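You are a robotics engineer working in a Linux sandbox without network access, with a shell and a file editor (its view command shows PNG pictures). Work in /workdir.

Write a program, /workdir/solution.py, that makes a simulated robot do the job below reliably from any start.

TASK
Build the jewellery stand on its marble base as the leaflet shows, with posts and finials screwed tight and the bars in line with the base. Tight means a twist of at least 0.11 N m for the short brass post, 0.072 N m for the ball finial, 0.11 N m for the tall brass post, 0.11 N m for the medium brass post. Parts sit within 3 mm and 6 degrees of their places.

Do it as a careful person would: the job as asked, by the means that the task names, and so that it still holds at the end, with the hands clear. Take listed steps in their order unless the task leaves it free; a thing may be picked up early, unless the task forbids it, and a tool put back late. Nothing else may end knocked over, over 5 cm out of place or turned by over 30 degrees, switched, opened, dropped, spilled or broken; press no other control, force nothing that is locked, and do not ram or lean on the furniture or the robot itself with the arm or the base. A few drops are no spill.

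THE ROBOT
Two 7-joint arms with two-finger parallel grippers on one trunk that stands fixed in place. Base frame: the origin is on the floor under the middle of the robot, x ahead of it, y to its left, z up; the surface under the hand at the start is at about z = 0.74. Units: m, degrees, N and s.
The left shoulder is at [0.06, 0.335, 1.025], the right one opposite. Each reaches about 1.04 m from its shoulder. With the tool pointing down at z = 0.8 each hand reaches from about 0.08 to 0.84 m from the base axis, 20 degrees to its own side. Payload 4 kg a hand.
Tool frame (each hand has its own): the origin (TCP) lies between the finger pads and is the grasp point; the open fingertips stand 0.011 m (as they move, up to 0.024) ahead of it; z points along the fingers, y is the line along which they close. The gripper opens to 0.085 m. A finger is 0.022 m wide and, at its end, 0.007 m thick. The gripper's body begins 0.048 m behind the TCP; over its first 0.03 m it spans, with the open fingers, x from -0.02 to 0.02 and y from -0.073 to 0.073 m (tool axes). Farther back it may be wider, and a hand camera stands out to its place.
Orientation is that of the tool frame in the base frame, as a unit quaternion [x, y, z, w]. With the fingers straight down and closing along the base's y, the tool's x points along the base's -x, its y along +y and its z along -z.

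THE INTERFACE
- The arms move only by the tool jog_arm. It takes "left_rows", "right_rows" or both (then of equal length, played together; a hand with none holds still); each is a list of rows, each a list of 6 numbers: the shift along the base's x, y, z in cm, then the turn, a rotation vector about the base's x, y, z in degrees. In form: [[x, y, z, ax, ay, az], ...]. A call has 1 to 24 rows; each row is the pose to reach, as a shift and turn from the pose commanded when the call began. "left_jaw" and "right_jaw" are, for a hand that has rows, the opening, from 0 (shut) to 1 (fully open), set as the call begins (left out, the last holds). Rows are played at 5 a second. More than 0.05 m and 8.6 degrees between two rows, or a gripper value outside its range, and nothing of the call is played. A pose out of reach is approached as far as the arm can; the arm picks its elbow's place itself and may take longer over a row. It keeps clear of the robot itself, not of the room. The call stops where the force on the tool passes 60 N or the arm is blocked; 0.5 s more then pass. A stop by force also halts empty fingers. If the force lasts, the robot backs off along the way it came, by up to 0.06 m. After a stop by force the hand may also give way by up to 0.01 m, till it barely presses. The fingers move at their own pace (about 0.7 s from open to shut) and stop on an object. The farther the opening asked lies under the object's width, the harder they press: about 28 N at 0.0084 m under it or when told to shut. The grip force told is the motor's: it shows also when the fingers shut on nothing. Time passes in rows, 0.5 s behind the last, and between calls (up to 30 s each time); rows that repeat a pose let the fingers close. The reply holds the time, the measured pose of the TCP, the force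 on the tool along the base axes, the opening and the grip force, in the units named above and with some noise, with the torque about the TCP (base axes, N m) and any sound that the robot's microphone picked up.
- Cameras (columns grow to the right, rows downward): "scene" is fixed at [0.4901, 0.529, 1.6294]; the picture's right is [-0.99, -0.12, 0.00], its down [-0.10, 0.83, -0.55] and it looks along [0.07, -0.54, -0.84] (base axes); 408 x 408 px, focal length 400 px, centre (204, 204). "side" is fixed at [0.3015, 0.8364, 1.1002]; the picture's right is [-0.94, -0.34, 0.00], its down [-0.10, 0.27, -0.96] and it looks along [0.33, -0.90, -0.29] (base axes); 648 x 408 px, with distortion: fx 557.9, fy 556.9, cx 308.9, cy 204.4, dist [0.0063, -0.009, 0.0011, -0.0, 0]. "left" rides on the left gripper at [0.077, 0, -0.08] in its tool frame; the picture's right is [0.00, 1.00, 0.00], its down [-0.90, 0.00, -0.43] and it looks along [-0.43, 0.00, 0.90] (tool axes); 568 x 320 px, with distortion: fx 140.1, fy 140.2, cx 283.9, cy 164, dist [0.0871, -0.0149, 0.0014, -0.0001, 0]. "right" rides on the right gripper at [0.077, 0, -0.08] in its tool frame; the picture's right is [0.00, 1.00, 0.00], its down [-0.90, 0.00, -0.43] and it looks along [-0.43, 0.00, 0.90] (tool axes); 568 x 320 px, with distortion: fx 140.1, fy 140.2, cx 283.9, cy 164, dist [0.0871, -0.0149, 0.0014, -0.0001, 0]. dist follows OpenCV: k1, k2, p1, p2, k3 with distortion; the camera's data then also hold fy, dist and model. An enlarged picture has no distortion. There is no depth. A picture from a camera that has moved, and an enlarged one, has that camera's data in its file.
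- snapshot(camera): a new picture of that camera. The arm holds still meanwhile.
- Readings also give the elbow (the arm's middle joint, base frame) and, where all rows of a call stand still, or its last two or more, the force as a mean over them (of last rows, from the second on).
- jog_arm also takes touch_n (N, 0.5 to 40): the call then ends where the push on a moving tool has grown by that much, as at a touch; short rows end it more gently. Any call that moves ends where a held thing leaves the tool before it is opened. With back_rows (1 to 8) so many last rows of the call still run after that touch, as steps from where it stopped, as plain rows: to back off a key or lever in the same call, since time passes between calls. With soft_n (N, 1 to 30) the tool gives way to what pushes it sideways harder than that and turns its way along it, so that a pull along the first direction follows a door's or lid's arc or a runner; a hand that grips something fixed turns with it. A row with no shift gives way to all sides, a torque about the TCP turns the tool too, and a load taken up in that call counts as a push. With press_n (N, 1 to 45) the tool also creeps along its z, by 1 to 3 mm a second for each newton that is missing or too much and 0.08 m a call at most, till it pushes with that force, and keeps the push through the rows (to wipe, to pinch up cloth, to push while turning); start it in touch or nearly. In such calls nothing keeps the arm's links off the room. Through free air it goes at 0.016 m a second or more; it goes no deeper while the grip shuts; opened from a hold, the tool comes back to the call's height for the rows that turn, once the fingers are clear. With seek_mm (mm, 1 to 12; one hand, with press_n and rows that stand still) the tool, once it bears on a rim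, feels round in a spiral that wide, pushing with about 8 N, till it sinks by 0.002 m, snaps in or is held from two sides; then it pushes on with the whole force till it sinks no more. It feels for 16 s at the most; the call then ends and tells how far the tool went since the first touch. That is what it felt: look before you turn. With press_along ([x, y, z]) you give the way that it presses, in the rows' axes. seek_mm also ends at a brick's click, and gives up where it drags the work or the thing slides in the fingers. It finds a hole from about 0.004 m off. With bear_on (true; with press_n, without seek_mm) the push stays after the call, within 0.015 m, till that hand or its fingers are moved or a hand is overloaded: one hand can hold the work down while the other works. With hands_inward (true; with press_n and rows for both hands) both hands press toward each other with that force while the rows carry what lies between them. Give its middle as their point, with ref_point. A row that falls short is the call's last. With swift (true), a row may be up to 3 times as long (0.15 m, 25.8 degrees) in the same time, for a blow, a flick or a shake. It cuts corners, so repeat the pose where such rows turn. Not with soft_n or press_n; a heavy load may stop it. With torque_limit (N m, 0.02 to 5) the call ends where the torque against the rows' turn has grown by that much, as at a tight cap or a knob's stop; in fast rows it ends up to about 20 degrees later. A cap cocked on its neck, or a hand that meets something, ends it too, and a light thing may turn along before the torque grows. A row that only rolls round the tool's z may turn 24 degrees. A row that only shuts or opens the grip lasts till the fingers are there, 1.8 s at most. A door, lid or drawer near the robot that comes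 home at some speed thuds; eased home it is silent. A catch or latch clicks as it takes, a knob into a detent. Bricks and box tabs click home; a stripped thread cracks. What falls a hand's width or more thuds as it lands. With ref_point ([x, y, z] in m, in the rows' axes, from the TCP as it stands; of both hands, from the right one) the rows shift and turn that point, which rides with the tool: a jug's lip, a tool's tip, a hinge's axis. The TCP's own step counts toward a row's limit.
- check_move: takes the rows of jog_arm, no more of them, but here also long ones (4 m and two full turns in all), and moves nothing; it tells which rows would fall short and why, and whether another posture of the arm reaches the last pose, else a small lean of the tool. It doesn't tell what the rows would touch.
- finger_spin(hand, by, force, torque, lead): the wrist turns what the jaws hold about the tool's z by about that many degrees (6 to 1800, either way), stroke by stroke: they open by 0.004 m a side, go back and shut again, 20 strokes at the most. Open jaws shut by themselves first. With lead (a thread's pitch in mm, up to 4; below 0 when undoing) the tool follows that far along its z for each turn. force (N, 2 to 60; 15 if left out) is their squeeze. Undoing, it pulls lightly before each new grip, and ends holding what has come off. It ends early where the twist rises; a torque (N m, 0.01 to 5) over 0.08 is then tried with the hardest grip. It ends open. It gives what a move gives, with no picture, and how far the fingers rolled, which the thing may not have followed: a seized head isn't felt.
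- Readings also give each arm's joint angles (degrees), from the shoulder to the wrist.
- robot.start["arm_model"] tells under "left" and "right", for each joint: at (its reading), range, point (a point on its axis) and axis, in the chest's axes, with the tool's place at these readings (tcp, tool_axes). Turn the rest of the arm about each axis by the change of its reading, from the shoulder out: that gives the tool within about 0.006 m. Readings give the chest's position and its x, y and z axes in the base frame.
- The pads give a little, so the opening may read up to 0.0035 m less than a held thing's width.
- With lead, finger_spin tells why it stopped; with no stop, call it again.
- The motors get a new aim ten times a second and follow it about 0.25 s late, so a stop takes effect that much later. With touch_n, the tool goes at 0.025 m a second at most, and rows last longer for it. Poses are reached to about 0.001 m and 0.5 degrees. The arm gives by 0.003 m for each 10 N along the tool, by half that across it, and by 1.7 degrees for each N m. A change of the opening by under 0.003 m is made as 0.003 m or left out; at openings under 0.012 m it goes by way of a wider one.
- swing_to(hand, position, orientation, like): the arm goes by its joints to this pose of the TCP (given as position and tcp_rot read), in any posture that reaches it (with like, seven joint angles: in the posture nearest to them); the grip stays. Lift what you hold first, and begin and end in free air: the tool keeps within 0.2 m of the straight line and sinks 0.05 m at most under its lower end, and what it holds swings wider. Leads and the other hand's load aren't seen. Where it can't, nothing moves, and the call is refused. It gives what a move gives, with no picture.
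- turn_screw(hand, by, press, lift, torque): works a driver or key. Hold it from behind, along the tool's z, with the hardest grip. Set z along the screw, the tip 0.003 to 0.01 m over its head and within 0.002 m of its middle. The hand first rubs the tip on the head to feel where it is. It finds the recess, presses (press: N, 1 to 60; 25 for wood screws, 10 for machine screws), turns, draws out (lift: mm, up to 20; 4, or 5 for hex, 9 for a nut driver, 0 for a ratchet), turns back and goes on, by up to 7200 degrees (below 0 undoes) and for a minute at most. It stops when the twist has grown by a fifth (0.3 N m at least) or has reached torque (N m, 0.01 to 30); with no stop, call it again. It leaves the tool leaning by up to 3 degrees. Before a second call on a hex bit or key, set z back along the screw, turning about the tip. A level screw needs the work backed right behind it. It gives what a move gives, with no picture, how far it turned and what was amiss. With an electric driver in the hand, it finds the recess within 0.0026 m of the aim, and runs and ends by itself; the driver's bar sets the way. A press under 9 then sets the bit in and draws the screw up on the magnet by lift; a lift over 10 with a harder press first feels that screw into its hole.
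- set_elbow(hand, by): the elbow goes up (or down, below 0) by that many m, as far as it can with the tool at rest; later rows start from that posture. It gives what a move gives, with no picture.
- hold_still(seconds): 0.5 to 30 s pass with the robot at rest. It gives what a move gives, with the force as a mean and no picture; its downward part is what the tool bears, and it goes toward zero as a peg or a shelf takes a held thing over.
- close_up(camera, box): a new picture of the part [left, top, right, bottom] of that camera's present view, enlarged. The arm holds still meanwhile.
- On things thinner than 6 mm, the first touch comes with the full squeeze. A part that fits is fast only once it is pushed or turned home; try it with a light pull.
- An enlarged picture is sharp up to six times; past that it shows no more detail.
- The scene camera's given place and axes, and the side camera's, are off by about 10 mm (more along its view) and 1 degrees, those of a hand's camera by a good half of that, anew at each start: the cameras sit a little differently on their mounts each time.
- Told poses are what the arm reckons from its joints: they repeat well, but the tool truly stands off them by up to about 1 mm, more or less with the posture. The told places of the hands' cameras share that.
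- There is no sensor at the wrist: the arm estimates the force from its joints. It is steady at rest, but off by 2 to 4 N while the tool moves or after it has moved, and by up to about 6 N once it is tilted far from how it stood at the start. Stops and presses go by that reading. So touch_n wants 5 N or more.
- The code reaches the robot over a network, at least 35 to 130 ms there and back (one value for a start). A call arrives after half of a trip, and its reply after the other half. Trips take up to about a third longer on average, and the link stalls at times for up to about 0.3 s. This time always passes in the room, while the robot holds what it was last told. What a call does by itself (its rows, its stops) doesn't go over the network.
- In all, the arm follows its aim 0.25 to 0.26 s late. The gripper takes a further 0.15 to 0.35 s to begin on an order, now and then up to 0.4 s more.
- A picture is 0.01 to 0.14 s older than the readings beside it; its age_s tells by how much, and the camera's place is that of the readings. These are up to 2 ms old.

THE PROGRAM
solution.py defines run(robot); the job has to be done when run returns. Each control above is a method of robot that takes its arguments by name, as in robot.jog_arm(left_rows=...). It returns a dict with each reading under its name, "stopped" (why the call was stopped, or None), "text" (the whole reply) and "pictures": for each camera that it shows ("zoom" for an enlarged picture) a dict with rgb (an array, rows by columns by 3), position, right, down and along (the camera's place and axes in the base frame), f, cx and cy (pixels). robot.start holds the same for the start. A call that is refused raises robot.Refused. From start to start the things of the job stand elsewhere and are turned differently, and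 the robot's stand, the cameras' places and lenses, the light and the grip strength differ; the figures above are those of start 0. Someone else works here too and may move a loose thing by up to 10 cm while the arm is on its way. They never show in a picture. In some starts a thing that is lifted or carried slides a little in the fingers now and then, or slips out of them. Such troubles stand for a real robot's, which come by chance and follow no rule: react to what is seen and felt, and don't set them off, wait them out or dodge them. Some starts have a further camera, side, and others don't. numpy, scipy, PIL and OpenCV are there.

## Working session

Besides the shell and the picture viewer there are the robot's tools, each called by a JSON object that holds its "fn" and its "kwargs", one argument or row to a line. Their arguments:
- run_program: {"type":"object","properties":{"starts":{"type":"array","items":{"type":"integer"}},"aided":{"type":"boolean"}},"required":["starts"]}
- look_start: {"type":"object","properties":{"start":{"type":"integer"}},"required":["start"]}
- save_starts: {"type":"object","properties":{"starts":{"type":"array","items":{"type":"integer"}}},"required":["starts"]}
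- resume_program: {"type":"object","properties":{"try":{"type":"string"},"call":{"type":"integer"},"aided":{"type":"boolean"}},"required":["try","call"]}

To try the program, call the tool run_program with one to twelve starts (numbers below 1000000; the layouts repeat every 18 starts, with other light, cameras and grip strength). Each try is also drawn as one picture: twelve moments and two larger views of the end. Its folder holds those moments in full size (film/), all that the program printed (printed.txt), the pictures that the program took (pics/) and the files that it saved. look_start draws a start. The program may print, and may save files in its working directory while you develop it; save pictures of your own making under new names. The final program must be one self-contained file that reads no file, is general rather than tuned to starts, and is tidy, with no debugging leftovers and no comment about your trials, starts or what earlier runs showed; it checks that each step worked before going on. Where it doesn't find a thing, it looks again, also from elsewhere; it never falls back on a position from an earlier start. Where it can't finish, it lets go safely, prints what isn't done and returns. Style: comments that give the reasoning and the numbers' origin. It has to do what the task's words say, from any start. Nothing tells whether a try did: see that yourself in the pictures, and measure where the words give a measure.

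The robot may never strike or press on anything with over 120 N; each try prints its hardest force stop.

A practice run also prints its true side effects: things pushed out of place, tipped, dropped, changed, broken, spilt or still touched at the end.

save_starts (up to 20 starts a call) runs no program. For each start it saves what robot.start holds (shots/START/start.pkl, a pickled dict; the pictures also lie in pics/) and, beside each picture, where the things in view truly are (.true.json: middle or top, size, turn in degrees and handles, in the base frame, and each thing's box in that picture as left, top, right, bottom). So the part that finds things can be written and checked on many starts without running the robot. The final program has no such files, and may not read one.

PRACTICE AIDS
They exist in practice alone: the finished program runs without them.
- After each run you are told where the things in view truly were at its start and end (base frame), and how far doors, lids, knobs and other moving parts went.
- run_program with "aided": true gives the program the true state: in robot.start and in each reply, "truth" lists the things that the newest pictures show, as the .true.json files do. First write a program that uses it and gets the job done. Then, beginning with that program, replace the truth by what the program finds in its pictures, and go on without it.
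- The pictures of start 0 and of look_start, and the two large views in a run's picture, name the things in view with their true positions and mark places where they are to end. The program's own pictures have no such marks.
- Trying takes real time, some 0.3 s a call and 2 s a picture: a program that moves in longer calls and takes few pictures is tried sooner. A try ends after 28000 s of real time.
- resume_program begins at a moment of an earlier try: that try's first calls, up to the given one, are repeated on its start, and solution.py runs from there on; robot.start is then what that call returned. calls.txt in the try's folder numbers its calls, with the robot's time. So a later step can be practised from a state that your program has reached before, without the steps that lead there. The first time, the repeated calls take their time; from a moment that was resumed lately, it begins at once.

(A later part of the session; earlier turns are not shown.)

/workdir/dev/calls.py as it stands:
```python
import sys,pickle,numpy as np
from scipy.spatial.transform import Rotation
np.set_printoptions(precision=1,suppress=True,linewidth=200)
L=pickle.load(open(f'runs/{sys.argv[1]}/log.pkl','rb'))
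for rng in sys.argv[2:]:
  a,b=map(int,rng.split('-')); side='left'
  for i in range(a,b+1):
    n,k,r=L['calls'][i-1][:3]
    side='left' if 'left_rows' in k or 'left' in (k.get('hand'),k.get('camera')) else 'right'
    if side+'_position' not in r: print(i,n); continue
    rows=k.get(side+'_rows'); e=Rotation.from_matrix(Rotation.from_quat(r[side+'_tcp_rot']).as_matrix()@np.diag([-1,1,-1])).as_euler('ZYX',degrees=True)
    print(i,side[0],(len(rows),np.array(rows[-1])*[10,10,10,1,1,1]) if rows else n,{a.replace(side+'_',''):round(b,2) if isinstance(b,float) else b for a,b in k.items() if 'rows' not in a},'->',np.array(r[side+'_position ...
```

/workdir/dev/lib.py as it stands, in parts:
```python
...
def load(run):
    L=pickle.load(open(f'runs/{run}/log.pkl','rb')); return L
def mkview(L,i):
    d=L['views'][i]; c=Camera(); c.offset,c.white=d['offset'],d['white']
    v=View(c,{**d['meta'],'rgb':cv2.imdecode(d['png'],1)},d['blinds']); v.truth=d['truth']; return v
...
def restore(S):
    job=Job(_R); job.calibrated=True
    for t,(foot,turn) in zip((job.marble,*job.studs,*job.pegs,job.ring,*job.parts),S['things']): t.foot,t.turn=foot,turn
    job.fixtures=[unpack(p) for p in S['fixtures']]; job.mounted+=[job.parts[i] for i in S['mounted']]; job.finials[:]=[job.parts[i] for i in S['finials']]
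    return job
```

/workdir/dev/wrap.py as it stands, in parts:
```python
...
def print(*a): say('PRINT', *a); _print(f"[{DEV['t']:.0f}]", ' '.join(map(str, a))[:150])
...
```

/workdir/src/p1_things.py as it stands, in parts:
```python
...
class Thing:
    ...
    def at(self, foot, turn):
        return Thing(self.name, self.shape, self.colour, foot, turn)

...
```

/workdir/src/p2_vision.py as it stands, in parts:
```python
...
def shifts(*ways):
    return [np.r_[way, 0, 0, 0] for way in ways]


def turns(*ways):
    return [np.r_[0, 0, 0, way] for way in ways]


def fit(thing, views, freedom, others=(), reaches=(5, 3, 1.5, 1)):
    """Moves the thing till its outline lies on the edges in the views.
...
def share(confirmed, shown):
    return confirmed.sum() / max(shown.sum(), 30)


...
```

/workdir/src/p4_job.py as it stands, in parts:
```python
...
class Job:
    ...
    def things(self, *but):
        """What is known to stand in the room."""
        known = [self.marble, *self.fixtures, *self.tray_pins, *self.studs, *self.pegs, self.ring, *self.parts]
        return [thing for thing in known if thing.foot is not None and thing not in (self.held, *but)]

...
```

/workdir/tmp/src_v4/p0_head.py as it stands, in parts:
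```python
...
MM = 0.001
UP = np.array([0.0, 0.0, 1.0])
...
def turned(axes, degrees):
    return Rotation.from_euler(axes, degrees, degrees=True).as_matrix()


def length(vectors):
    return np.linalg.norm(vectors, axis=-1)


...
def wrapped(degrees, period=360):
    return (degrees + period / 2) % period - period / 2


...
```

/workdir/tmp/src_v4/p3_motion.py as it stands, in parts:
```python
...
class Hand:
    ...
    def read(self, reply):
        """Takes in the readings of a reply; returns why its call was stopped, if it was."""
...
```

{"fn": "run_program", "kwargs": {
  "starts": [73,75,78,84,87,88,89,74,79,76,82,83]
}}

```text
start 73: the program ran to its end; ended at 1746 s after 1081 calls; force stops 0; side effects: none; picture: runs/027_start73/film.png
truly, at the start (base frame, m): brass collar middle [0.524, 0.343, 0.75], turned -94.0 degrees; walnut bar middle [0.508, -0.27, 0.761], turned -90.0 degrees; brass collar middle [0.521, 0.283, 0.75], turned -94.0 degrees; walnut bar middle [0.552, -0.323, 0.761], turned 81.0 degrees; brass collar middle [0.517, 0.223, 0.75], turned -94.0 degrees; walnut bar middle [0.602, -0.27, 0.761], turned -90.0 degrees; ring cone middle [0.657, -0.32, 0.773], turned 135.0 degrees; ring cone middle [0.654, -0.21, 0.773], turned -90.0 degrees; ring cone middle [0.654, -0.27, 0.773], turned -90.0 degrees; trinket pot middle [0.725, -0.315, 0.758], turned -90.0 degrees; trinket pot lid middle [0.739, -0.206, 0.758], turned -100.0 degrees; short brass post middle [0.685, 0.273, 0.785], turned -94.0 degrees; ball finial middle [0.604, 0.338, 0.757], turned -94.0 degrees; tall brass post middle [0.681, 0.213, 0.82], turned -94.0 degrees; ball finial middle [0.6, 0.278, 0.757], turned -94.0 degrees; medium brass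 post middle [0.689, 0.332, 0.803], turned -94.0 degrees
truly, at the end (base frame, m): brass collar middle [0.611, 0.117, 0.765], turned -92.0 degrees; walnut bar middle [0.612, 0.118, 0.84], turned -90.0 degrees; brass collar middle [0.613, 0.01, 0.765], turned -123.0 degrees; walnut bar middle [0.611, 0.011, 0.91], turned 90.0 degrees; brass collar middle [0.613, -0.096, 0.765], turned -91.0 degrees; walnut bar middle [0.612, -0.097, 0.875], turned -90.0 degrees; ring cone middle [0.534, 0.115, 0.788], turned 150.0 degrees; ring cone middle [0.533, 0.068, 0.788], turned -135.0 degrees; ring cone middle [0.534, 0.021, 0.788], turned 0.0 degrees; trinket pot middle [0.535, -0.07, 0.773], turned -75.0 degrees; trinket pot lid middle [0.534, -0.07, 0.793], turned -101.0 degrees; short brass post middle [0.612, 0.117, 0.81], turned -121.0 degrees; ball finial middle [0.612, 0.117, 0.856], turned -116.0 degrees; tall brass post middle [0.612, 0.01, 0.845], turned -119.0 degrees; ball finial middle [0.612, 0.01, 0.926], turned -116.0 degrees; medium brass post middle [0.612, -0.097, 0.828], turned -113.0 degrees
[1746] The stand is built.

start 75: the program ran to its end; ended at 1566 s after 1003 calls; force stops 0; side effects: none; picture: runs/027_start75/film.png
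truly, at the start (base frame, m): brass collar middle [0.577, 0.39, 0.75], turned -91.0 degrees; walnut bar middle [0.558, -0.22, 0.761], turned -90.0 degrees; brass collar middle [0.576, 0.33, 0.75], turned -91.0 degrees; walnut bar middle [0.605, -0.22, 0.761], turned -90.0 degrees; brass collar middle [0.575, 0.27, 0.75], turned -91.0 degrees; walnut bar middle [0.652, -0.22, 0.761], turned -90.0 degrees; ring cone middle [0.704, -0.28, 0.773], turned -90.0 degrees; ring cone middle [0.704, -0.16, 0.773], turned -90.0 degrees; ring cone middle [0.704, -0.22, 0.773], turned -90.0 degrees; trinket pot middle [0.775, -0.265, 0.758], turned -90.0 degrees; trinket pot lid middle [0.775, -0.175, 0.758], turned -90.0 degrees; short brass post middle [0.741, 0.327, 0.785], turned -91.0 degrees; ball finial middle [0.657, 0.389, 0.757], turned -91.0 degrees; tall brass post middle [0.739, 0.267, 0.82], turned -91.0 degrees; ball finial middle [0.656, 0.329, 0.757], turned -91.0 degrees; medium brass post middle [0.742, 0.387, 0.803], turned -91.0 degrees
truly, at the end (base frame, m): brass collar middle [0.662, 0.167, 0.765], turned -91.0 degrees; walnut bar middle [0.661, 0.167, 0.84], turned -89.0 degrees; brass collar middle [0.663, 0.059, 0.765], turned -103.0 degrees; walnut bar middle [0.663, 0.06, 0.91], turned -91.0 degrees; brass collar middle [0.662, -0.048, 0.765], turned -90.0 degrees; walnut bar middle [0.662, -0.047, 0.875], turned -90.0 degrees; ring cone middle [0.584, 0.165, 0.788], turned -169.0 degrees; ring cone middle [0.584, 0.117, 0.788], turned -124.0 degrees; ring cone middle [0.584, 0.07, 0.788], turned -15.0 degrees; trinket pot middle [0.583, -0.02, 0.773], turned -90.0 degrees; trinket pot lid middle [0.584, -0.02, 0.793], turned -120.0 degrees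; short brass post middle [0.662, 0.167, 0.81], turned -116.0 degrees; ball finial middle [0.662, 0.167, 0.856], turned -113.0 degrees; tall brass post middle [0.662, 0.06, 0.845], turned -115.0 degrees; ball finial middle [0.662, 0.06, 0.926], turned -113.0 degrees; medium brass post middle [0.662, -0.047, 0.828], turned -117.0 degrees
[1566] The stand is built.

start 78: the program ran to its end; ended at 2034 s after 1205 calls; force stops 0; side effects: none; picture: runs/027_start78/film.png
truly, at the start (base frame, m): brass collar middle [0.521, 0.237, 0.75], turned -89.0 degrees; walnut bar middle [0.508, -0.37, 0.761], turned -90.0 degrees; brass collar middle [0.522, 0.177, 0.75], turned -89.0 degrees; walnut bar middle [0.555, -0.37, 0.761], turned -90.0 degrees; brass collar middle [0.524, 0.117, 0.75], turned -89.0 degrees; walnut bar middle [0.602, -0.37, 0.761], turned -90.0 degrees; ring cone middle [0.654, -0.43, 0.773], turned -90.0 degrees; ring cone middle [0.654, -0.31, 0.773], turned -90.0 degrees; ring cone middle [0.654, -0.37, 0.773], turned -90.0 degrees; trinket pot middle [0.725, -0.415, 0.758], turned -90.0 degrees; trinket pot lid middle [0.725, -0.325, 0.758], turned -90.0 degrees; short brass post middle [0.687, 0.18, 0.785], turned -89.0 degrees; ball finial middle [0.601, 0.238, 0.757], turned -89.0 degrees; tall brass post middle [0.689, 0.12, 0.82], turned -89.0 degrees; ball finial middle [0.602, 0.179, 0.757], turned -89.0 degrees; medium brass post middle [0.686, 0.24, 0.803], turned -89.0 degrees
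truly, at the end (base frame, m): brass collar middle [0.612, 0.017, 0.765], turned -89.0 degrees; walnut bar middle [0.613, 0.018, 0.84], turned -90.0 degrees; brass collar middle [0.612, -0.09, 0.765], turned -89.0 degrees; walnut bar middle [0.613, -0.09, 0.91], turned -91.0 degrees; brass collar middle [0.613, -0.197, 0.765], turned -89.0 degrees; walnut bar middle [0.613, -0.197, 0.875], turned -92.0 degrees; ring cone middle [0.534, 0.016, 0.788], turned -105.0 degrees; ring cone middle [0.535, -0.032, 0.788], turned -135.0 degrees; ring cone middle [0.534, -0.078, 0.788], turned -89.0 degrees; trinket pot middle [0.535, -0.169, 0.773], turned -75.0 degrees; trinket pot lid middle [0.535, -0.169, 0.793], turned -75.0 degrees; short brass post middle [0.612, 0.017, 0.81], turned -139.0 degrees; ball finial middle [0.612, 0.017, 0.856], turned -112.0 degrees; tall brass post middle [0.612, -0.09, 0.845], turned -104.0 degrees; ball finial middle [0.612, -0.09, 0.926], turned -106.0 degrees; medium brass post middle [0.612, -0.197, 0.828], turned -102.0 degrees
[1317] Trouble: the bar on the medium post does not stay in line.
[2034] The stand is built.

start 84: the program ran to its end; ended at 1962 s after 1210 calls; force stops 0; side effects: none; picture: runs/027_start84/film.png
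truly, at the start (base frame, m): brass collar middle [0.576, 0.393, 0.75], turned -87.0 degrees; walnut bar middle [0.558, -0.22, 0.761], turned -90.0 degrees; brass collar middle [0.579, 0.333, 0.75], turned -87.0 degrees; walnut bar middle [0.605, -0.22, 0.761], turned -90.0 degrees; brass collar middle [0.582, 0.273, 0.75], turned -87.0 degrees; walnut bar middle [0.652, -0.22, 0.761], turned -90.0 degrees; ring cone middle [0.715, -0.27, 0.773], turned 8.0 degrees; ring cone middle [0.704, -0.16, 0.773], turned -90.0 degrees; ring cone middle [0.704, -0.22, 0.773], turned -90.0 degrees; trinket pot middle [0.784, -0.266, 0.758], turned -36.0 degrees; trinket pot lid middle [0.775, -0.175, 0.758], turned -90.0 degrees; short brass post middle [0.744, 0.341, 0.785], turned -87.0 degrees; ball finial middle [0.656, 0.397, 0.757], turned -87.0 degrees; tall brass post middle [0.746, 0.281, 0.82], turned -87.0 degrees; ball finial middle [0.659, 0.337, 0.757], turned -87.0 degrees; medium brass post middle [0.741, 0.401, 0.803], turned -87.0 degrees
truly, at the end (base frame, m): brass collar middle [0.663, 0.167, 0.765], turned -89.0 degrees; walnut bar middle [0.663, 0.168, 0.84], turned -91.0 degrees; brass collar middle [0.663, 0.059, 0.765], turned -88.0 degrees; walnut bar middle [0.663, 0.061, 0.91], turned -91.0 degrees; brass collar middle [0.664, -0.047, 0.765], turned -89.0 degrees; walnut bar middle [0.662, -0.047, 0.875], turned -90.0 degrees; ring cone middle [0.585, 0.166, 0.788], turned 53.0 degrees; ring cone middle [0.584, 0.118, 0.788], turned -135.0 degrees; ring cone middle [0.585, 0.071, 0.788], turned -89.0 degrees; trinket pot middle [0.584, -0.019, 0.773], turned -36.0 degrees; trinket pot lid middle [0.584, -0.019, 0.793], turned -85.0 degrees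; short brass post middle [0.662, 0.167, 0.81], turned -100.0 degrees; ball finial middle [0.662, 0.167, 0.856], turned -81.0 degrees; tall brass post middle [0.663, 0.06, 0.845], turned -104.0 degrees; ball finial middle [0.663, 0.06, 0.926], turned -103.0 degrees; medium brass post middle [0.663, -0.047, 0.828], turned 129.0 degrees
[338] Trouble: the medium post slipped out of the fingers.
[711] Trouble: the bar slipped out of the fingers.
[1962] The stand is built.

start 87: the program ran to its end; ended at 1569 s after 992 calls; force stops 0; side effects: none; picture: runs/027_start87/film.png
truly, at the start (base frame, m): brass collar middle [0.587, 0.244, 0.75], turned -89.0 degrees; walnut bar middle [0.558, -0.37, 0.761], turned -90.0 degrees; brass collar middle [0.588, 0.184, 0.75], turned -89.0 degrees; walnut bar middle [0.605, -0.37, 0.761], turned -90.0 degrees; brass collar middle [0.59, 0.124, 0.75], turned -89.0 degrees; walnut bar middle [0.648, -0.427, 0.761], turned -82.0 degrees; ring cone middle [0.704, -0.43, 0.773], turned -90.0 degrees; ring cone middle [0.704, -0.31, 0.773], turned -90.0 degrees; ring cone middle [0.704, -0.37, 0.773], turned -90.0 degrees; trinket pot middle [0.775, -0.415, 0.758], turned -90.0 degrees; trinket pot lid middle [0.768, -0.353, 0.758], turned 177.0 degrees; short brass post middle [0.753, 0.188, 0.785], turned -89.0 degrees; ball finial middle [0.667, 0.246, 0.757], turned -89.0 degrees; tall brass post middle [0.755, 0.129, 0.82], turned -89.0 degrees; ball finial middle [0.668, 0.186, 0.757], turned -89.0 degrees; medium brass post middle [0.752, 0.248, 0.803], turned -89.0 degrees
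truly, at the end (base frame, m): brass collar middle [0.661, 0.017, 0.765], turned -89.0 degrees; walnut bar middle [0.662, 0.018, 0.84], turned -90.0 degrees; brass collar middle [0.663, -0.09, 0.765], turned -149.0 degrees; walnut bar middle [0.662, -0.09, 0.91], turned -90.0 degrees; brass collar middle [0.663, -0.197, 0.765], turned -89.0 degrees; walnut bar middle [0.662, -0.197, 0.875], turned -90.0 degrees; ring cone middle [0.583, 0.015, 0.788], turned -165.0 degrees; ring cone middle [0.584, -0.032, 0.788], turned -121.0 degrees; ring cone middle [0.584, -0.078, 0.788], turned -89.0 degrees; trinket pot middle [0.585, -0.17, 0.773], turned -94.0 degrees; trinket pot lid middle [0.585, -0.17, 0.793], turned -169.0 degrees; short brass post middle [0.662, 0.017, 0.81], turned -113.0 degrees; ball finial middle [0.662, 0.017, 0.856], turned -110.0 degrees; tall brass post middle [0.662, -0.09, 0.845], turned -117.0 degrees; ball finial middle [0.662, -0.09, 0.926], turned -126.0 degrees; medium brass post middle [0.662, -0.197, 0.828], turned -109.0 degrees
[1569] The stand is built.

start 88: the program ran to its end; ended at 1595 s after 1016 calls; force stops 0; side effects: none; picture: runs/027_start88/film.png
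truly, at the start (base frame, m): brass collar middle [0.57, 0.4, 0.75], turned -90.0 degrees; walnut bar middle [0.558, -0.22, 0.761], turned -90.0 degrees; brass collar middle [0.57, 0.34, 0.75], turned -90.0 degrees; walnut bar middle [0.605, -0.22, 0.761], turned -90.0 degrees; brass collar middle [0.57, 0.28, 0.75], turned -90.0 degrees; walnut bar middle [0.652, -0.22, 0.761], turned -90.0 degrees; ring cone middle [0.704, -0.28, 0.773], turned -90.0 degrees; ring cone middle [0.704, -0.16, 0.773], turned -90.0 degrees; ring cone middle [0.703, -0.237, 0.773], turned -115.0 degrees; trinket pot middle [0.775, -0.265, 0.758], turned -90.0 degrees; trinket pot lid middle [0.775, -0.175, 0.758], turned -90.0 degrees; short brass post middle [0.735, 0.34, 0.785], turned -90.0 degrees; ball finial middle [0.65, 0.4, 0.757], turned -90.0 degrees; tall brass post middle [0.735, 0.28, 0.82], turned -90.0 degrees; ball finial middle [0.65, 0.34, 0.757], turned -90.0 degrees; medium brass post middle [0.735, 0.4, 0.803], turned -90.0 degrees
truly, at the end (base frame, m): brass collar middle [0.661, 0.167, 0.765], turned -90.0 degrees; walnut bar middle [0.662, 0.167, 0.84], turned -90.0 degrees; brass collar middle [0.662, 0.06, 0.765], turned -90.0 degrees; walnut bar middle [0.663, 0.061, 0.91], turned -91.0 degrees; brass collar middle [0.663, -0.047, 0.765], turned -90.0 degrees; walnut bar middle [0.663, -0.046, 0.875], turned -90.0 degrees; ring cone middle [0.584, 0.165, 0.788], turned -165.0 degrees; ring cone middle [0.584, 0.118, 0.788], turned -120.0 degrees; ring cone middle [0.585, 0.071, 0.788], turned -116.0 degrees; trinket pot middle [0.585, -0.019, 0.773], turned -90.0 degrees; trinket pot lid middle [0.585, -0.019, 0.793], turned -90.0 degrees; short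 brass post middle [0.662, 0.167, 0.81], turned -118.0 degrees; ball finial middle [0.662, 0.167, 0.856], turned -115.0 degrees; tall brass post middle [0.662, 0.06, 0.845], turned -109.0 degrees; ball finial middle [0.662, 0.06, 0.926], turned -113.0 degrees; medium brass post middle [0.663, -0.047, 0.828], turned -119.0 degrees
[1595] The stand is built.

start 89: the program ran to its end; ended at 1559 s after 978 calls; force stops 0; side effects: none; picture: runs/027_start89/film.png
truly, at the start (base frame, m): brass collar middle [0.526, 0.396, 0.75], turned -87.0 degrees; walnut bar middle [0.508, -0.22, 0.761], turned -90.0 degrees; brass collar middle [0.529, 0.336, 0.75], turned -87.0 degrees; walnut bar middle [0.555, -0.22, 0.761], turned -90.0 degrees; brass collar middle [0.531, 0.276, 0.75], turned -87.0 degrees; walnut bar middle [0.602, -0.22, 0.761], turned -90.0 degrees; ring cone middle [0.669, -0.281, 0.773], turned -128.0 degrees; ring cone middle [0.654, -0.16, 0.773], turned -90.0 degrees; ring cone middle [0.654, -0.22, 0.773], turned -90.0 degrees; trinket pot middle [0.725, -0.265, 0.758], turned -90.0 degrees; trinket pot lid middle [0.716, -0.195, 0.758], turned -173.0 degrees; short brass post middle [0.694, 0.344, 0.785], turned -87.0 degrees; ball finial middle [0.606, 0.4, 0.757], turned -87.0 degrees; tall brass post middle [0.696, 0.284, 0.82], turned -87.0 degrees; ball finial middle [0.609, 0.34, 0.757], turned -87.0 degrees; medium brass post middle [0.691, 0.404, 0.803], turned -87.0 degrees
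truly, at the end (base frame, m): brass collar middle [0.612, 0.166, 0.765], turned -89.0 degrees; walnut bar middle [0.612, 0.166, 0.84], turned -91.0 degrees; brass collar middle [0.612, 0.059, 0.765], turned -88.0 degrees; walnut bar middle [0.612, 0.059, 0.91], turned -91.0 degrees; brass collar middle [0.611, -0.048, 0.765], turned -88.0 degrees; walnut bar middle [0.612, -0.047, 0.875], turned -90.0 degrees; ring cone middle [0.534, 0.165, 0.788], turned -143.0 degrees; ring cone middle [0.534, 0.118, 0.788], turned -120.0 degrees; ring cone middle [0.534, 0.071, 0.788], turned -30.0 degrees; trinket pot middle [0.534, -0.021, 0.773], turned -76.0 degrees; trinket pot lid middle [0.535, -0.021, 0.793], turned -173.0 degrees; short brass post middle [0.612, 0.167, 0.81], turned -116.0 degrees; ball finial middle [0.612, 0.167, 0.856], turned -113.0 degrees; tall brass post middle [0.612, 0.06, 0.845], turned -116.0 degrees; ball finial middle [0.612, 0.06, 0.926], turned -112.0 degrees; medium brass post middle [0.611, -0.047, 0.828], turned -115.0 degrees
[1559] The stand is built.

start 74: the program ran to its end; ended at 1718 s after 1075 calls; force stops 0; side effects: none; picture: runs/027_start74/film.png
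truly, at the start (base frame, m): brass collar middle [0.538, 0.347, 0.75], turned -91.0 degrees; walnut bar middle [0.508, -0.27, 0.761], turned -90.0 degrees; brass collar middle [0.537, 0.287, 0.75], turned -91.0 degrees; walnut bar middle [0.555, -0.27, 0.761], turned -90.0 degrees; brass collar middle [0.536, 0.227, 0.75], turned -91.0 degrees; walnut bar middle [0.602, -0.27, 0.761], turned -90.0 degrees; ring cone middle [0.654, -0.33, 0.773], turned -90.0 degrees; ring cone middle [0.654, -0.21, 0.773], turned -90.0 degrees; ring cone middle [0.749, -0.095, 0.749], turned -34.0 degrees; trinket pot middle [0.725, -0.315, 0.758], turned -90.0 degrees; trinket pot lid middle [0.725, -0.225, 0.758], turned -90.0 degrees; short brass post middle [0.702, 0.284, 0.785], turned -91.0 degrees; ball finial middle [0.618, 0.345, 0.757], turned -91.0 degrees; tall brass post middle [0.701, 0.224, 0.82], turned -91.0 degrees; ball finial middle [0.617, 0.285, 0.757], turned -91.0 degrees; medium brass post middle [0.703, 0.344, 0.803], turned -91.0 degrees
truly, at the end (base frame, m): brass collar middle [0.612, 0.117, 0.765], turned -90.0 degrees; walnut bar middle [0.613, 0.117, 0.84], turned -90.0 degrees; brass collar middle [0.613, 0.01, 0.765], turned -90.0 degrees; walnut bar middle [0.612, 0.01, 0.91], turned -91.0 degrees; brass collar middle [0.613, -0.096, 0.765], turned -90.0 degrees; walnut bar middle [0.612, -0.097, 0.875], turned -90.0 degrees; ring cone middle [0.535, 0.115, 0.788], turned -165.0 degrees; ring cone middle [0.534, 0.068, 0.788], turned -120.0 degrees; ring cone middle [0.534, 0.021, 0.788], turned -121.0 degrees; trinket pot middle [0.535, -0.07, 0.773], turned -76.0 degrees; trinket pot lid middle [0.535, -0.07, 0.793], turned -90.0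 degrees; short brass post middle [0.612, 0.117, 0.81], turned -116.0 degrees; ball finial middle [0.612, 0.117, 0.856], turned -112.0 degrees; tall brass post middle [0.612, 0.01, 0.845], turned -104.0 degrees; ball finial middle [0.612, 0.01, 0.926], turned -110.0 degrees; medium brass post middle [0.612, -0.097, 0.828], turned -110.0 degrees
[1718] The stand is built.

start 79: the program ran to its end; ended at 2029 s after 1262 calls; force stops 0; side effects: none; picture: runs/027_start79/film.png
truly, at the start (base frame, m): brass collar middle [0.533, 0.346, 0.75], turned -93.0 degrees; walnut bar middle [0.508, -0.27, 0.761], turned -90.0 degrees; brass collar middle [0.529, 0.287, 0.75], turned -93.0 degrees; walnut bar middle [0.555, -0.27, 0.761], turned -90.0 degrees; brass collar middle [0.526, 0.227, 0.75], turned -93.0 degrees; walnut bar middle [0.602, -0.27, 0.761], turned -90.0 degrees; ring cone middle [0.652, -0.312, 0.773], turned -2.0 degrees; ring cone middle [0.749, -0.091, 0.75], turned -109.0 degrees; ring cone middle [0.654, -0.27, 0.773], turned -90.0 degrees; trinket pot middle [0.732, -0.297, 0.758], turned 169.0 degrees; trinket pot lid middle [0.725, -0.225, 0.758], turned -90.0 degrees; short brass post middle [0.694, 0.277, 0.785], turned -93.0 degrees; ball finial middle [0.612, 0.342, 0.757], turned -93.0 degrees; tall brass post middle [0.691, 0.217, 0.82], turned -93.0 degrees; ball finial middle [0.609, 0.282, 0.757], turned -93.0 degrees; medium brass post middle [0.697, 0.337, 0.803], turned -93.0 degrees
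truly, at the end (base frame, m): brass collar middle [0.612, 0.118, 0.765], turned -90.0 degrees; walnut bar middle [0.612, 0.119, 0.84], turned -92.0 degrees; brass collar middle [0.611, 0.01, 0.765], turned -93.0 degrees; walnut bar middle [0.612, 0.011, 0.91], turned -92.0 degrees; brass collar middle [0.613, -0.096, 0.765], turned -89.0 degrees; walnut bar middle [0.612, -0.095, 0.875], turned -92.0 degrees; ring cone middle [0.533, 0.116, 0.788], turned 43.0 degrees; ring cone middle [0.534, 0.069, 0.788], turned 33.0 degrees; ring cone middle [0.534, 0.021, 0.788], turned 0.0 degrees; trinket pot middle [0.535, -0.069, 0.773], turned -41.0 degrees; trinket pot lid middle [0.536, -0.069, 0.793], turned -90.0 degrees; short brass post middle [0.611, 0.118, 0.81], turned -105.0 degrees; ball finial middle [0.611, 0.118, 0.856], turned -121.0 degrees; tall brass post middle [0.612, 0.011, 0.845], turned -110.0 degrees; ball finial middle [0.612, 0.011, 0.926], turned -125.0 degrees; medium brass post middle [0.612, -0.096, 0.828], turned -108.0 degrees
[708] Trouble: the finial slipped out of the fingers.
[1172] Trouble: the bar on the short post does not stay in line.
[2029] The stand is built.

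start 76: the program ran to its end; ended at 1690 s after 1045 calls; force stops 0; side effects: none; picture: runs/027_start76/film.png
truly, at the start (base frame, m): brass collar middle [0.57, 0.3, 0.75], turned -90.0 degrees; walnut bar middle [0.558, -0.32, 0.761], turned -90.0 degrees; brass collar middle [0.57, 0.24, 0.75], turned -90.0 degrees; walnut bar middle [0.605, -0.32, 0.761], turned -90.0 degrees; brass collar middle [0.57, 0.18, 0.75], turned -90.0 degrees; walnut bar middle [0.652, -0.32, 0.761], turned -90.0 degrees; ring cone middle [0.704, -0.38, 0.773], turned -90.0 degrees; ring cone middle [0.704, -0.26, 0.773], turned -90.0 degrees; ring cone middle [0.704, -0.32, 0.773], turned -90.0 degrees; trinket pot middle [0.775, -0.365, 0.758], turned -90.0 degrees; trinket pot lid middle [0.775, -0.275, 0.758], turned -90.0 degrees; short brass post middle [0.735, 0.24, 0.785], turned -90.0 degrees; ball finial middle [0.65, 0.3, 0.757], turned -90.0 degrees; tall brass post middle [0.735, 0.18, 0.82], turned -90.0 degrees; ball finial middle [0.65, 0.24, 0.757], turned -90.0 degrees; medium brass post middle [0.735, 0.3, 0.803], turned -90.0 degrees
truly, at the end (base frame, m): brass collar middle [0.663, 0.068, 0.765], turned -90.0 degrees; walnut bar middle [0.663, 0.068, 0.84], turned -90.0 degrees; brass collar middle [0.663, -0.04, 0.765], turned -90.0 degrees; walnut bar middle [0.663, -0.039, 0.91], turned -92.0 degrees; brass collar middle [0.663, -0.147, 0.765], turned -90.0 degrees; walnut bar middle [0.663, -0.146, 0.875], turned -91.0 degrees; ring cone middle [0.585, 0.065, 0.788], turned -165.0 degrees; ring cone middle [0.585, 0.018, 0.788], turned -120.0 degrees; ring cone middle [0.585, -0.029, 0.788], turned -90.0 degrees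; trinket pot middle [0.585, -0.119, 0.773], turned -91.0 degrees; trinket pot lid middle [0.585, -0.119, 0.793], turned -60.0 degrees; short brass post middle [0.662, 0.067, 0.81], turned -116.0 degrees; ball finial middle [0.662, 0.067, 0.856], turned -113.0 degrees; tall brass post middle [0.663, -0.04, 0.845], turned -110.0 degrees; ball finial middle [0.662, -0.04, 0.926], turned -113.0 degrees; medium brass post middle [0.663, -0.147, 0.828], turned -106.0 degrees
[1690] The stand is built.

start 82: the program ran to its end; ended at 2019 s after 1220 calls; force stops 0; side effects: none; picture: runs/027_start82/film.png
truly, at the start (base frame, m): brass collar middle [0.591, 0.254, 0.75], turned -99.0 degrees; walnut bar middle [0.558, -0.37, 0.761], turned -90.0 degrees; brass collar middle [0.581, 0.195, 0.75], turned -99.0 degrees; walnut bar middle [0.605, -0.37, 0.761], turned -90.0 degrees; brass collar middle [0.572, 0.136, 0.75], turned -99.0 degrees; walnut bar middle [0.652, -0.37, 0.761], turned -90.0 degrees; ring cone middle [0.704, -0.43, 0.773], turned -90.0 degrees; ring cone middle [0.704, -0.31, 0.773], turned -90.0 degrees; ring cone middle [0.704, -0.37, 0.773], turned -90.0 degrees; trinket pot middle [0.775, -0.391, 0.758], turned 176.0 degrees; trinket pot lid middle [0.766, -0.298, 0.758], turned 12.0 degrees; short brass post middle [0.744, 0.169, 0.785], turned -99.0 degrees; ball finial middle [0.67, 0.241, 0.757], turned -99.0 degrees; tall brass post middle [0.735, 0.109, 0.82], turned -99.0 degrees; ball finial middle [0.66, 0.182, 0.757], turned -99.0 degrees; medium brass post middle [0.754, 0.228, 0.803], turned -99.0 degrees
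truly, at the end (base frame, m): brass collar middle [0.662, 0.017, 0.765], turned -100.0 degrees; walnut bar middle [0.662, 0.018, 0.84], turned -89.0 degrees; brass collar middle [0.662, -0.09, 0.765], turned -99.0 degrees; walnut bar middle [0.662, -0.09, 0.91], turned -91.0 degrees; brass collar middle [0.663, -0.196, 0.765], turned -100.0 degrees; walnut bar middle [0.662, -0.196, 0.875], turned -90.0 degrees; ring cone middle [0.583, 0.015, 0.788], turned -40.0 degrees; ring cone middle [0.584, -0.032, 0.788], turned -135.0 degrees; ring cone middle [0.583, -0.079, 0.788], turned -89.0 degrees; trinket pot middle [0.584, -0.169, 0.773], turned -178.0 degrees; trinket pot lid middle [0.584, -0.169, 0.793], turned 73.0 degrees; short brass post middle [0.662, 0.017, 0.81], turned -118.0 degrees; ball finial middle [0.662, 0.017, 0.856], turned -125.0 degrees; tall brass post middle [0.662, -0.09, 0.845], turned -114.0 degrees; ball finial middle [0.662, -0.09, 0.926], turned -123.0 degrees; medium brass post middle [0.662, -0.197, 0.828], turned -116.0 degrees
[1564] Trouble: the bar on the tall post does not stay in line.
[2019] The stand is built.

start 83: the program ran to its end; ended at 1792 s after 1137 calls; force stops 0; side effects: none; picture: runs/027_start83/film.png
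truly, at the start (base frame, m): brass collar middle [0.544, 0.458, 0.75], turned -94.0 degrees; walnut bar middle [0.508, -0.17, 0.761], turned -90.0 degrees; brass collar middle [0.54, 0.399, 0.75], turned -94.0 degrees; walnut bar middle [0.555, -0.17, 0.761], turned -90.0 degrees; brass collar middle [0.536, 0.339, 0.75], turned -94.0 degrees; walnut bar middle [0.602, -0.17, 0.761], turned -90.0 degrees; ring cone middle [0.654, -0.23, 0.773], turned -90.0 degrees; ring cone middle [0.654, -0.11, 0.773], turned -90.0 degrees; ring cone middle [0.669, -0.18, 0.773], turned -146.0 degrees; trinket pot middle [0.733, -0.223, 0.758], turned -118.0 degrees; trinket pot lid middle [0.725, -0.125, 0.758], turned -90.0 degrees; short brass post middle [0.704, 0.387, 0.785], turned -94.0 degrees; ball finial middle [0.624, 0.453, 0.757], turned -94.0 degrees; tall brass post middle [0.7, 0.328, 0.82], turned -94.0 degrees; ball finial middle [0.62, 0.393, 0.757], turned -94.0 degrees; medium brass post middle [0.709, 0.447, 0.803], turned -94.0 degrees
truly, at the end (base frame, m): brass collar middle [0.613, 0.217, 0.765], turned -87.0 degrees; walnut bar middle [0.612, 0.217, 0.84], turned -93.0 degrees; brass collar middle [0.613, 0.109, 0.765], turned -109.0 degrees; walnut bar middle [0.612, 0.11, 0.91], turned -91.0 degrees; brass collar middle [0.612, 0.003, 0.765], turned -91.0 degrees; walnut bar middle [0.613, 0.003, 0.875], turned -91.0 degrees; ring cone middle [0.534, 0.215, 0.788], turned -15.0 degrees; ring cone middle [0.534, 0.168, 0.788], turned -135.0 degrees; ring cone middle [0.534, 0.12, 0.788], turned -85.0 degrees; trinket pot middle [0.535, 0.03, 0.773], turned -118.0 degrees; trinket pot lid middle [0.535, 0.03, 0.793], turned -60.0 degrees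; short brass post middle [0.612, 0.217, 0.81], turned -108.0 degrees; ball finial middle [0.612, 0.217, 0.856], turned -112.0 degrees; tall brass post middle [0.612, 0.11, 0.845], turned -108.0 degrees; ball finial middle [0.612, 0.11, 0.926], turned -124.0 degrees; medium brass post middle [0.612, 0.003, 0.828], turned -113.0 degrees
[1028] Trouble: the bar on the short post does not stay in line.
[1792] The stand is built.
```

```bash
cd /workdir; for r in runs/027_*; do echo -n "${r:9}: "; grep -E "STEP (1[1-3]|19|2[01])|skew|Trouble" $r/log.txt | awk '/STEP/{printf " |"; next} /Trouble/{printf " T"; next} {for(i=1;i<=NF;i++) if($i=="skew") printf " %s",$(i+1)}'; echo; done; grep -h -A45 "STEP 11" runs/027_start83/log.txt | cut -c1-200
```

```text
start73:  | -19.4 -0.7 | -11.9 -5.3 -3.9 -3.7 -3.0 -0.4 | -16.3 -0.2 | -0.0 | -0.0 | -0.3
start74:  | -17.6 -0.7 | -9.9 0.2 | -11.4 -3.5 -5.0 -1.3 | 0.3 | -1.1 | -0.6
start75:  | -19.0 -0.0 | -20.4 -0.3 | -15.5 -0.6 | -0.1 | -0.7 | 0.5
start76:  | -20.2 -0.2 | -12.1 -6.0 -1.4 | -9.9 -8.9 -1.6 | -1.2 | -1.6 | 0.2
start78:  | -17.3 -0.4 | -9.9 -9.6 -7.8 -8.0 -7.2 -7.8 T -7.9 -8.1 -6.3 -8.7 -2.3 | -14.7 -0.5 | -2.1 | -0.5 | 0.1
start79:  | T -17.5 -7.3 -7.4 -6.6 -8.1 -7.1 T -6.4 -2.5 | -15.2 -4.5 -3.5 -2.5 | -14.8 -1.7 | -2.4 | -1.6 | -2.2
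start82:  | -16.3 0.1 | -13.6 -0.5 | -8.7 -8.3 -5.9 -5.8 -6.8 -7.7 T -6.8 -8.2 -3.1 -0.8 | -0.1 | -0.8 | 0.8
start83:  | -17.4 -6.5 -6.0 -5.6 -6.1 -4.4 T -4.0 -2.8 | -14.2 -0.9 | -14.2 -1.4 | -1.0 | -1.4 | -2.6
start84:  T T | -15.3 -1.6 | -13.5 -6.9 -6.8 -0.4 | -15.5 -3.1 -1.5 | -0.1 | -1.5 | -1.2
start87:  | -17.0 -0.7 | -11.3 0.1 | -18.4 -0.1 | 0.3 | -0.1 | -0.3
start88:  | -20.8 -0.6 | -20.9 -0.2 | -19.1 -1.0 | 0.1 | -1.2 | -0.2
start89:  | -21.1 -0.7 | -20.9 -0.1 | -20.4 -0.9 | 0.3 | -0.9 | -0.6
[ 421  607.7] STEP 11 the left finial, tight and with its bar in line
[ 427  616.7]   at finial z106 [0.98 0.97] [193 158] moved [ 0.5  0.5 -0.2] 
[ 431  620.5]   at_load finial z107 [0.96] [107] moved [ 0.3  0.2 -0.1] 
[ 432  621.5] FETCHED finial left tilt 0 > 0 shift 0 roll 0 bite 6.0 yaw 90 w 0.0212
[ 437  626.6]   at post's end z109 [1.   0.94] [55 53] moved [ 0.5 -0.2 -0.1] 
[ 439  628.2]   at_load finial z110 [0.73] [122] moved [-0.  -0.1  1. ] 
[ 441  630.7]     stopped in row 1 (left hand): TOUCH ([0.6124, 0.2174, 0.8812], [-2.0, -1.8, 0.5])
[ 443  633.8]     stopped in row 1 (left hand): TOUCH ([0.612, 0.2174, 0.881], [-1.4, -1.6, -0.2])
[ 443  633.8]   holds True
[ 443  633.8] INSERTED True [-0.8  0.5 -0.6]
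[ 449  638.1]   at finial z112 [1.   0.99] [156 133] moved [-0.1  0.3 -0.4] 
[ 449  638.1]   stroke left (np.int64(150), np.int64(25))
[ 454  643.5]   at finial z114 [0.95 1.  ] [158 132] moved [ 0.2  0.5 -0.3] 
[ 547  794.5]     fingers rolled: 21.0 | strokes: 2 | stopped: the twist at the wrist rose to the torque asked for
[ 548  795.9]   tight True
[ 549  797.0]   stroke left (np.int64(150), np.int64(25))
[ 553  800.8]   skew -17.4 
[ 562  816.0]   stroke left (np.int64(150), np.int64(25))
[ 567  822.4]   at finial z118 [0.97 0.98] [149 128] moved [ 0.1 -0.  -0.2] 
[ 570  837.9]     fingers rolled: 2.0 | strokes: 2 | stopped: the twist at the wrist rose to the torque asked for
[ 571  838.9]   tight True
[ 572  839.9]   stroke left (np.int64(150), np.int64(25))
[ 576  843.0]   skew -6.5 
[ 584  858.6]   stroke left (np.int64(150), np.int64(25))
[ 589  864.9]   at finial z122 [0.99 0.98] [148 127] moved [-0.2  0.  -0.3] 
[ 592  880.4]     fingers rolled: 2.0 | strokes: 2 | stopped: the twist at the wrist rose to the torque asked for
[ 593  881.3]   tight True
[ 594  882.3]   stroke left (np.int64(150), np.int64(25))
[ 598  885.3]   skew -6.0 
[ 606  900.1]   stroke left (np.int64(150), np.int64(25))
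[ 611  906.5]   at finial z126 [0.99 0.99] [149 127] moved [ 0.3  0.1 -0.3] 
[ 614  922.1]     fingers rolled: 2.0 | strokes: 2 | stopped: the twist at the wrist rose to the torque asked for
[ 615  923.0]   tight True
[ 616  924.0]   stroke left (np.int64(150), np.int64(25))
[ 620  927.0]   skew -5.6 
[ 629  942.0]   stroke left (np.int64(150), np.int64(25))
[ 634  948.3]   at finial z130 [0.99 0.99] [150 127] moved [-0.1 -0.2 -0.1] 
[ 637  963.9]     fingers rolled: 2.0 | strokes: 2 | stopped: the twist at the wrist rose to the torque asked for
[ 638  964.8]   tight True
[ 639  965.8]   stroke left (np.int64(150), np.int64(25))
[ 643  969.6]   skew -6.1 
[ 652  985.0]   stroke left (np.int64(150), np.int64(25))
[ 657  992.0]   at finial z134 [0.99 0.98] [149 125] moved [ 0.   0.1 -0.2] 
[ 660 1009.0]     fingers rolled: 2.0 | strokes: 2 | stopped: the twist at the wrist rose to the torque asked for
[ 661 1009.9]   tight True
[ 662 1010.9]   stroke left (np.int64(150), np.int64(25))
```

View /workdir/runs/027_start84/film.png

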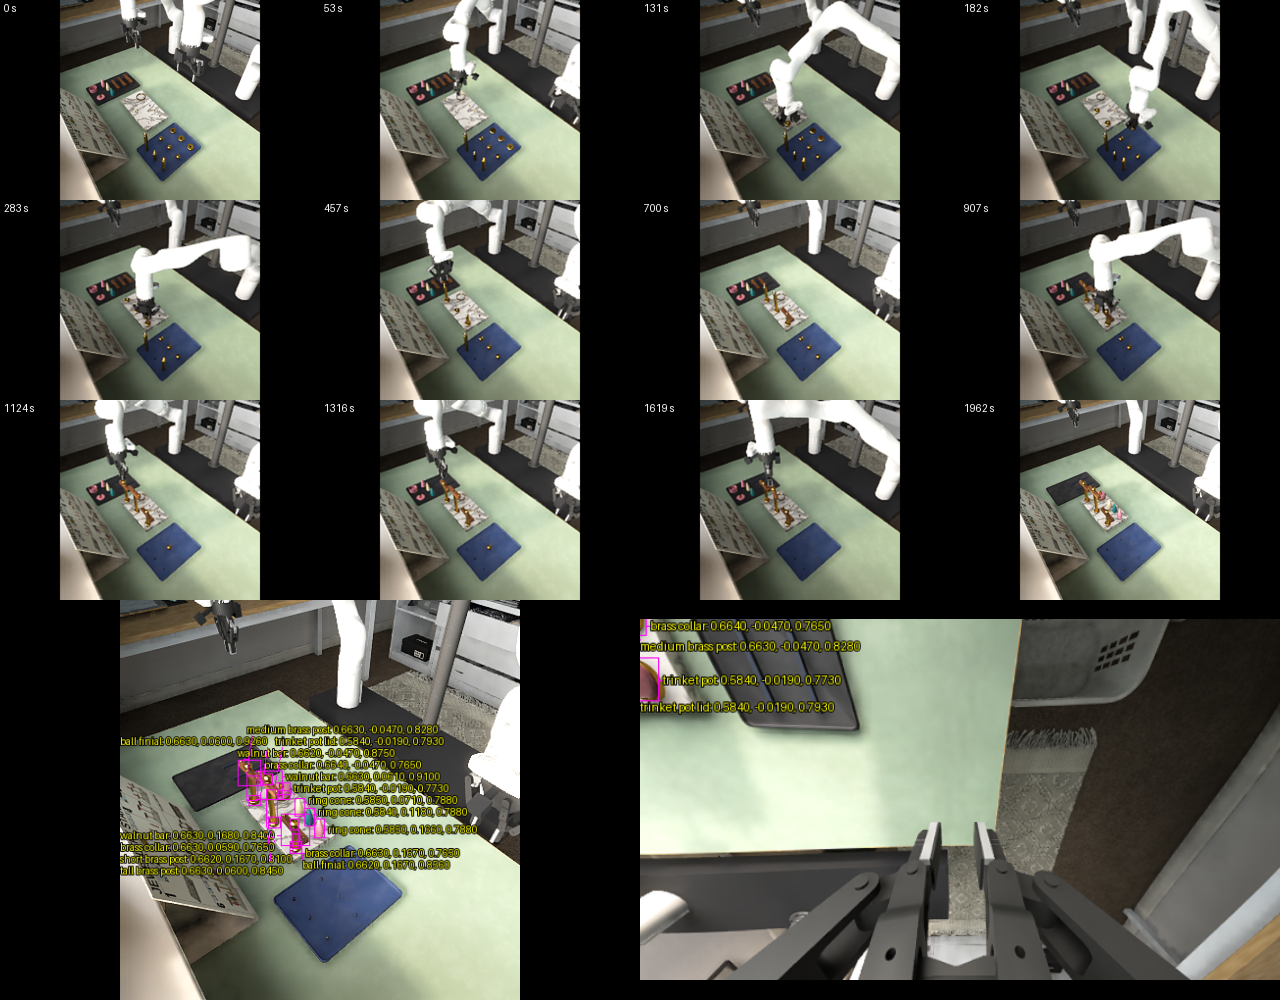

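```bash
cd /workdir; cat > tmp/s1.py <<'E'
exec(open('dev/lib.py').read())
import re
for run,step,idx in (('027_start83',11,0),('027_start78',12,2),('027_start82',13,1),('027_start79',11,0)):
    L=load(run); S=L['states']; job=restore(S[step+1]); bar=job.bars[idx]; n0,n1=S[step]['n'],S[step+1]['n']; out=[]
    for f in L['fits']:
        if n0<f['n']<n1 and f['who']=='look_at' and f['before'][0]=='finial' and length(f['after'][3][:2]-bar.foot[:2])<.005:
            V=[mkview(L,i) for i in f['views']]; best=[]
            for y in (-16,-6,4):
                b=bar.at(bar.foot,turned('z',y)); c=fit(b,V,shifts(*MM*np.eye(3))+turns(.2*UP),job.things(bar,job.marble)); best.append((share(*c),wrapped(b.yaw-job.marble.yaw,180)))
            out.append(f"{f['n']}:{max(best)[1]:.1f}({max(best)[0]:.2f})")
    print(run,' '.join(out))
E
python tmp/s1.py; python dev/calls.py 027_start83 554-571 | cut -c1-230
```

```text
027_start83 449:0.2(0.96) 454:0.3(0.92) 567:-0.3(0.93) 589:-0.2(0.92) 611:-0.2(0.92) 634:-0.4(0.92) 657:-0.0(0.93) 707:-0.3(0.92) 729:-0.4(0.92)
027_start78 613:0.3(0.80) 618:0.2(0.95) 680:0.1(0.97) 702:-0.3(0.97) 724:-0.2(0.96) 746:-0.2(0.97) 768:-0.3(0.97) 818:-0.2(0.98) 840:-0.2(0.97) 862:-0.3(0.96) 884:0.0(0.97) 906:-0.5(0.96)
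027_start82 731:0.1(0.97) 737:0.2(0.89) 802:-0.3(0.91) 827:-0.4(0.92) 852:-0.5(0.92) 877:-0.3(0.92) 902:-0.4(0.92) 952:-0.3(0.92) 977:0.0(0.92) 1002:-0.6(0.91) 1027:-0.6(0.92)
027_start79 524:-0.2(0.93) 529:-0.2(0.94) 642:-0.2(0.96) 665:-0.3(0.96) 689:-0.1(0.95) 712:-0.2(0.95) 735:-0.4(0.96) 785:-0.1(0.97) 807:-0.3(0.95)
554 l (1, array([0, 0, 0, 0, 0, 0])) {'jaw': 0.82} -> [613.1 217.2 909. ] [149.9   0.1   0.1] F [-1.1 -1.4 -0.4] w 0.0708 0.0  j7 
555 l (1, array([ 0.2, -0.1,  7.7, -0.1, -0. , -0.1])) {} -> [613.5 217.1 916.9] [149.9   0.1  -0. ] F [-0.9 -1.1 -0.7] w 0.0708 0.0  j7 
556 l (1, array([-13.2,   0. ,  -0.1,  -0. ,   0. ,  -0. ])) {} -> [600.  216.7 916.7] [149.9   0.1   0.1] F [-2.  -1.3 -0.4] w 0.0708 0.0  j7 
557 l (16, array([  0. ,  26.2,  -0. ,   0. ,   0.2, 120.1])) {} -> [600.2 242.8 917.1] [-89.6  -0.1  -0.1] F [-0.9 -2.4  0.7] w 0.0708 0.1  j7 
558 l (1, array([12.4,  0.1, -0.2,  0. , -0. , -0.1])) {} -> [612.  242.7 916.4] [-89.8   0.   -0.2] F [-1.9 -2.2  1.3] w 0.0708 0.0  j7 
559 l (2, array([  0.1,   0.2, -60. ,  -0. ,  -0. ,  -0.1])) {'touch_n': 6} -> [612.3 243.8 857.3] [-89.8  -0.1  -0.1] F [-1.2 -1.4  0.5] w 0.0708 0.1  j7 
560 l (1, array([0, 0, 0, 0, 0, 0])) {'jaw': 0.19} -> [612.5 243.7 858.3] [-90.2   0.    0.2] F [-1.1 -1.4  3.6] w 0.018 18.9  j7 
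561 l (1, array([0, 0, 0, 0, 0, 0])) {'jaw': 0.33} -> [612.5 243.8 857. ] [-90.2   0.    0.2] F [-0.4 -2.   0.8] w 0.028 0.1  j7 
562 l (3, array([-0. , -0.5, 58.7,  0. ,  0.2,  0.1])) {} -> [612.8 243.2 915.5] [-90.    0.    0.2] F [-1.4 -2.  -1.4] w 0.028 0.0  j7 
563 l (1, array([0, 0, 0, 0, 0, 0])) {'jaw': 0.38} -> [612.8 243.2 915.3] [-90.   0.   0.] F [-1.4 -2.  -1.4] w 0.032 0.0  j7 
564 l (16, array([ -73.3,  -52.6,   -7.3,    0. ,    0. , -120. ])) {} -> [539.3 189.9 908.6] [149.9  -0.1  -0.4] F [-1.2 -1.3  0. ] w 0.032 0.0  j7 
565 close_up
566 l (2, array([73.3, 27.2,  0. , -0.1,  0. ,  0. ])) {} -> [612.2 217.3 908.2] [150.   -0.2   0.3] F [-1.2 -1.9  1.4] w 0.032 0.0  j7 
567 close_up
568 l (1, array([  0.2,   0.1, -29.1,   0. ,  -0.1,   0. ])) {'touch_n': 6} -> [612.8 217.4 879.2] [150.    0.1  -0.1] F [-1.3 -1.7  1.6] w 0.032 0.0  j7 
569 l (1, array([-0. ,  0. , -3.9, -0. ,  0. ,  0. ])) {} -> [612.7 217.5 874.9] [150.   -0.   -0.1] F [-1.5 -2.1  1.1] w 0.032 0.0  j7 
570 l finger_spin {'hand': 'left', 'by': 40, 'lead': 1.0, 'torque': 0.15, 'force': 60} -> [612.7 217.7 874.7] [139.4   0.   -0.3] F [-1.5 -2.5  0.5] w 0.0316 0.0 the twist at the wrist r j7 
571 l (2, array([ 0. , -0.2,  0.2, -0.1,  0.1, 10.6])) {} -> [612.1 217.1 875.1] [150.1  -0.1  -0.2] F [-0.9 -1.8 -0.8] w 0.0316 0.1  j7 
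```

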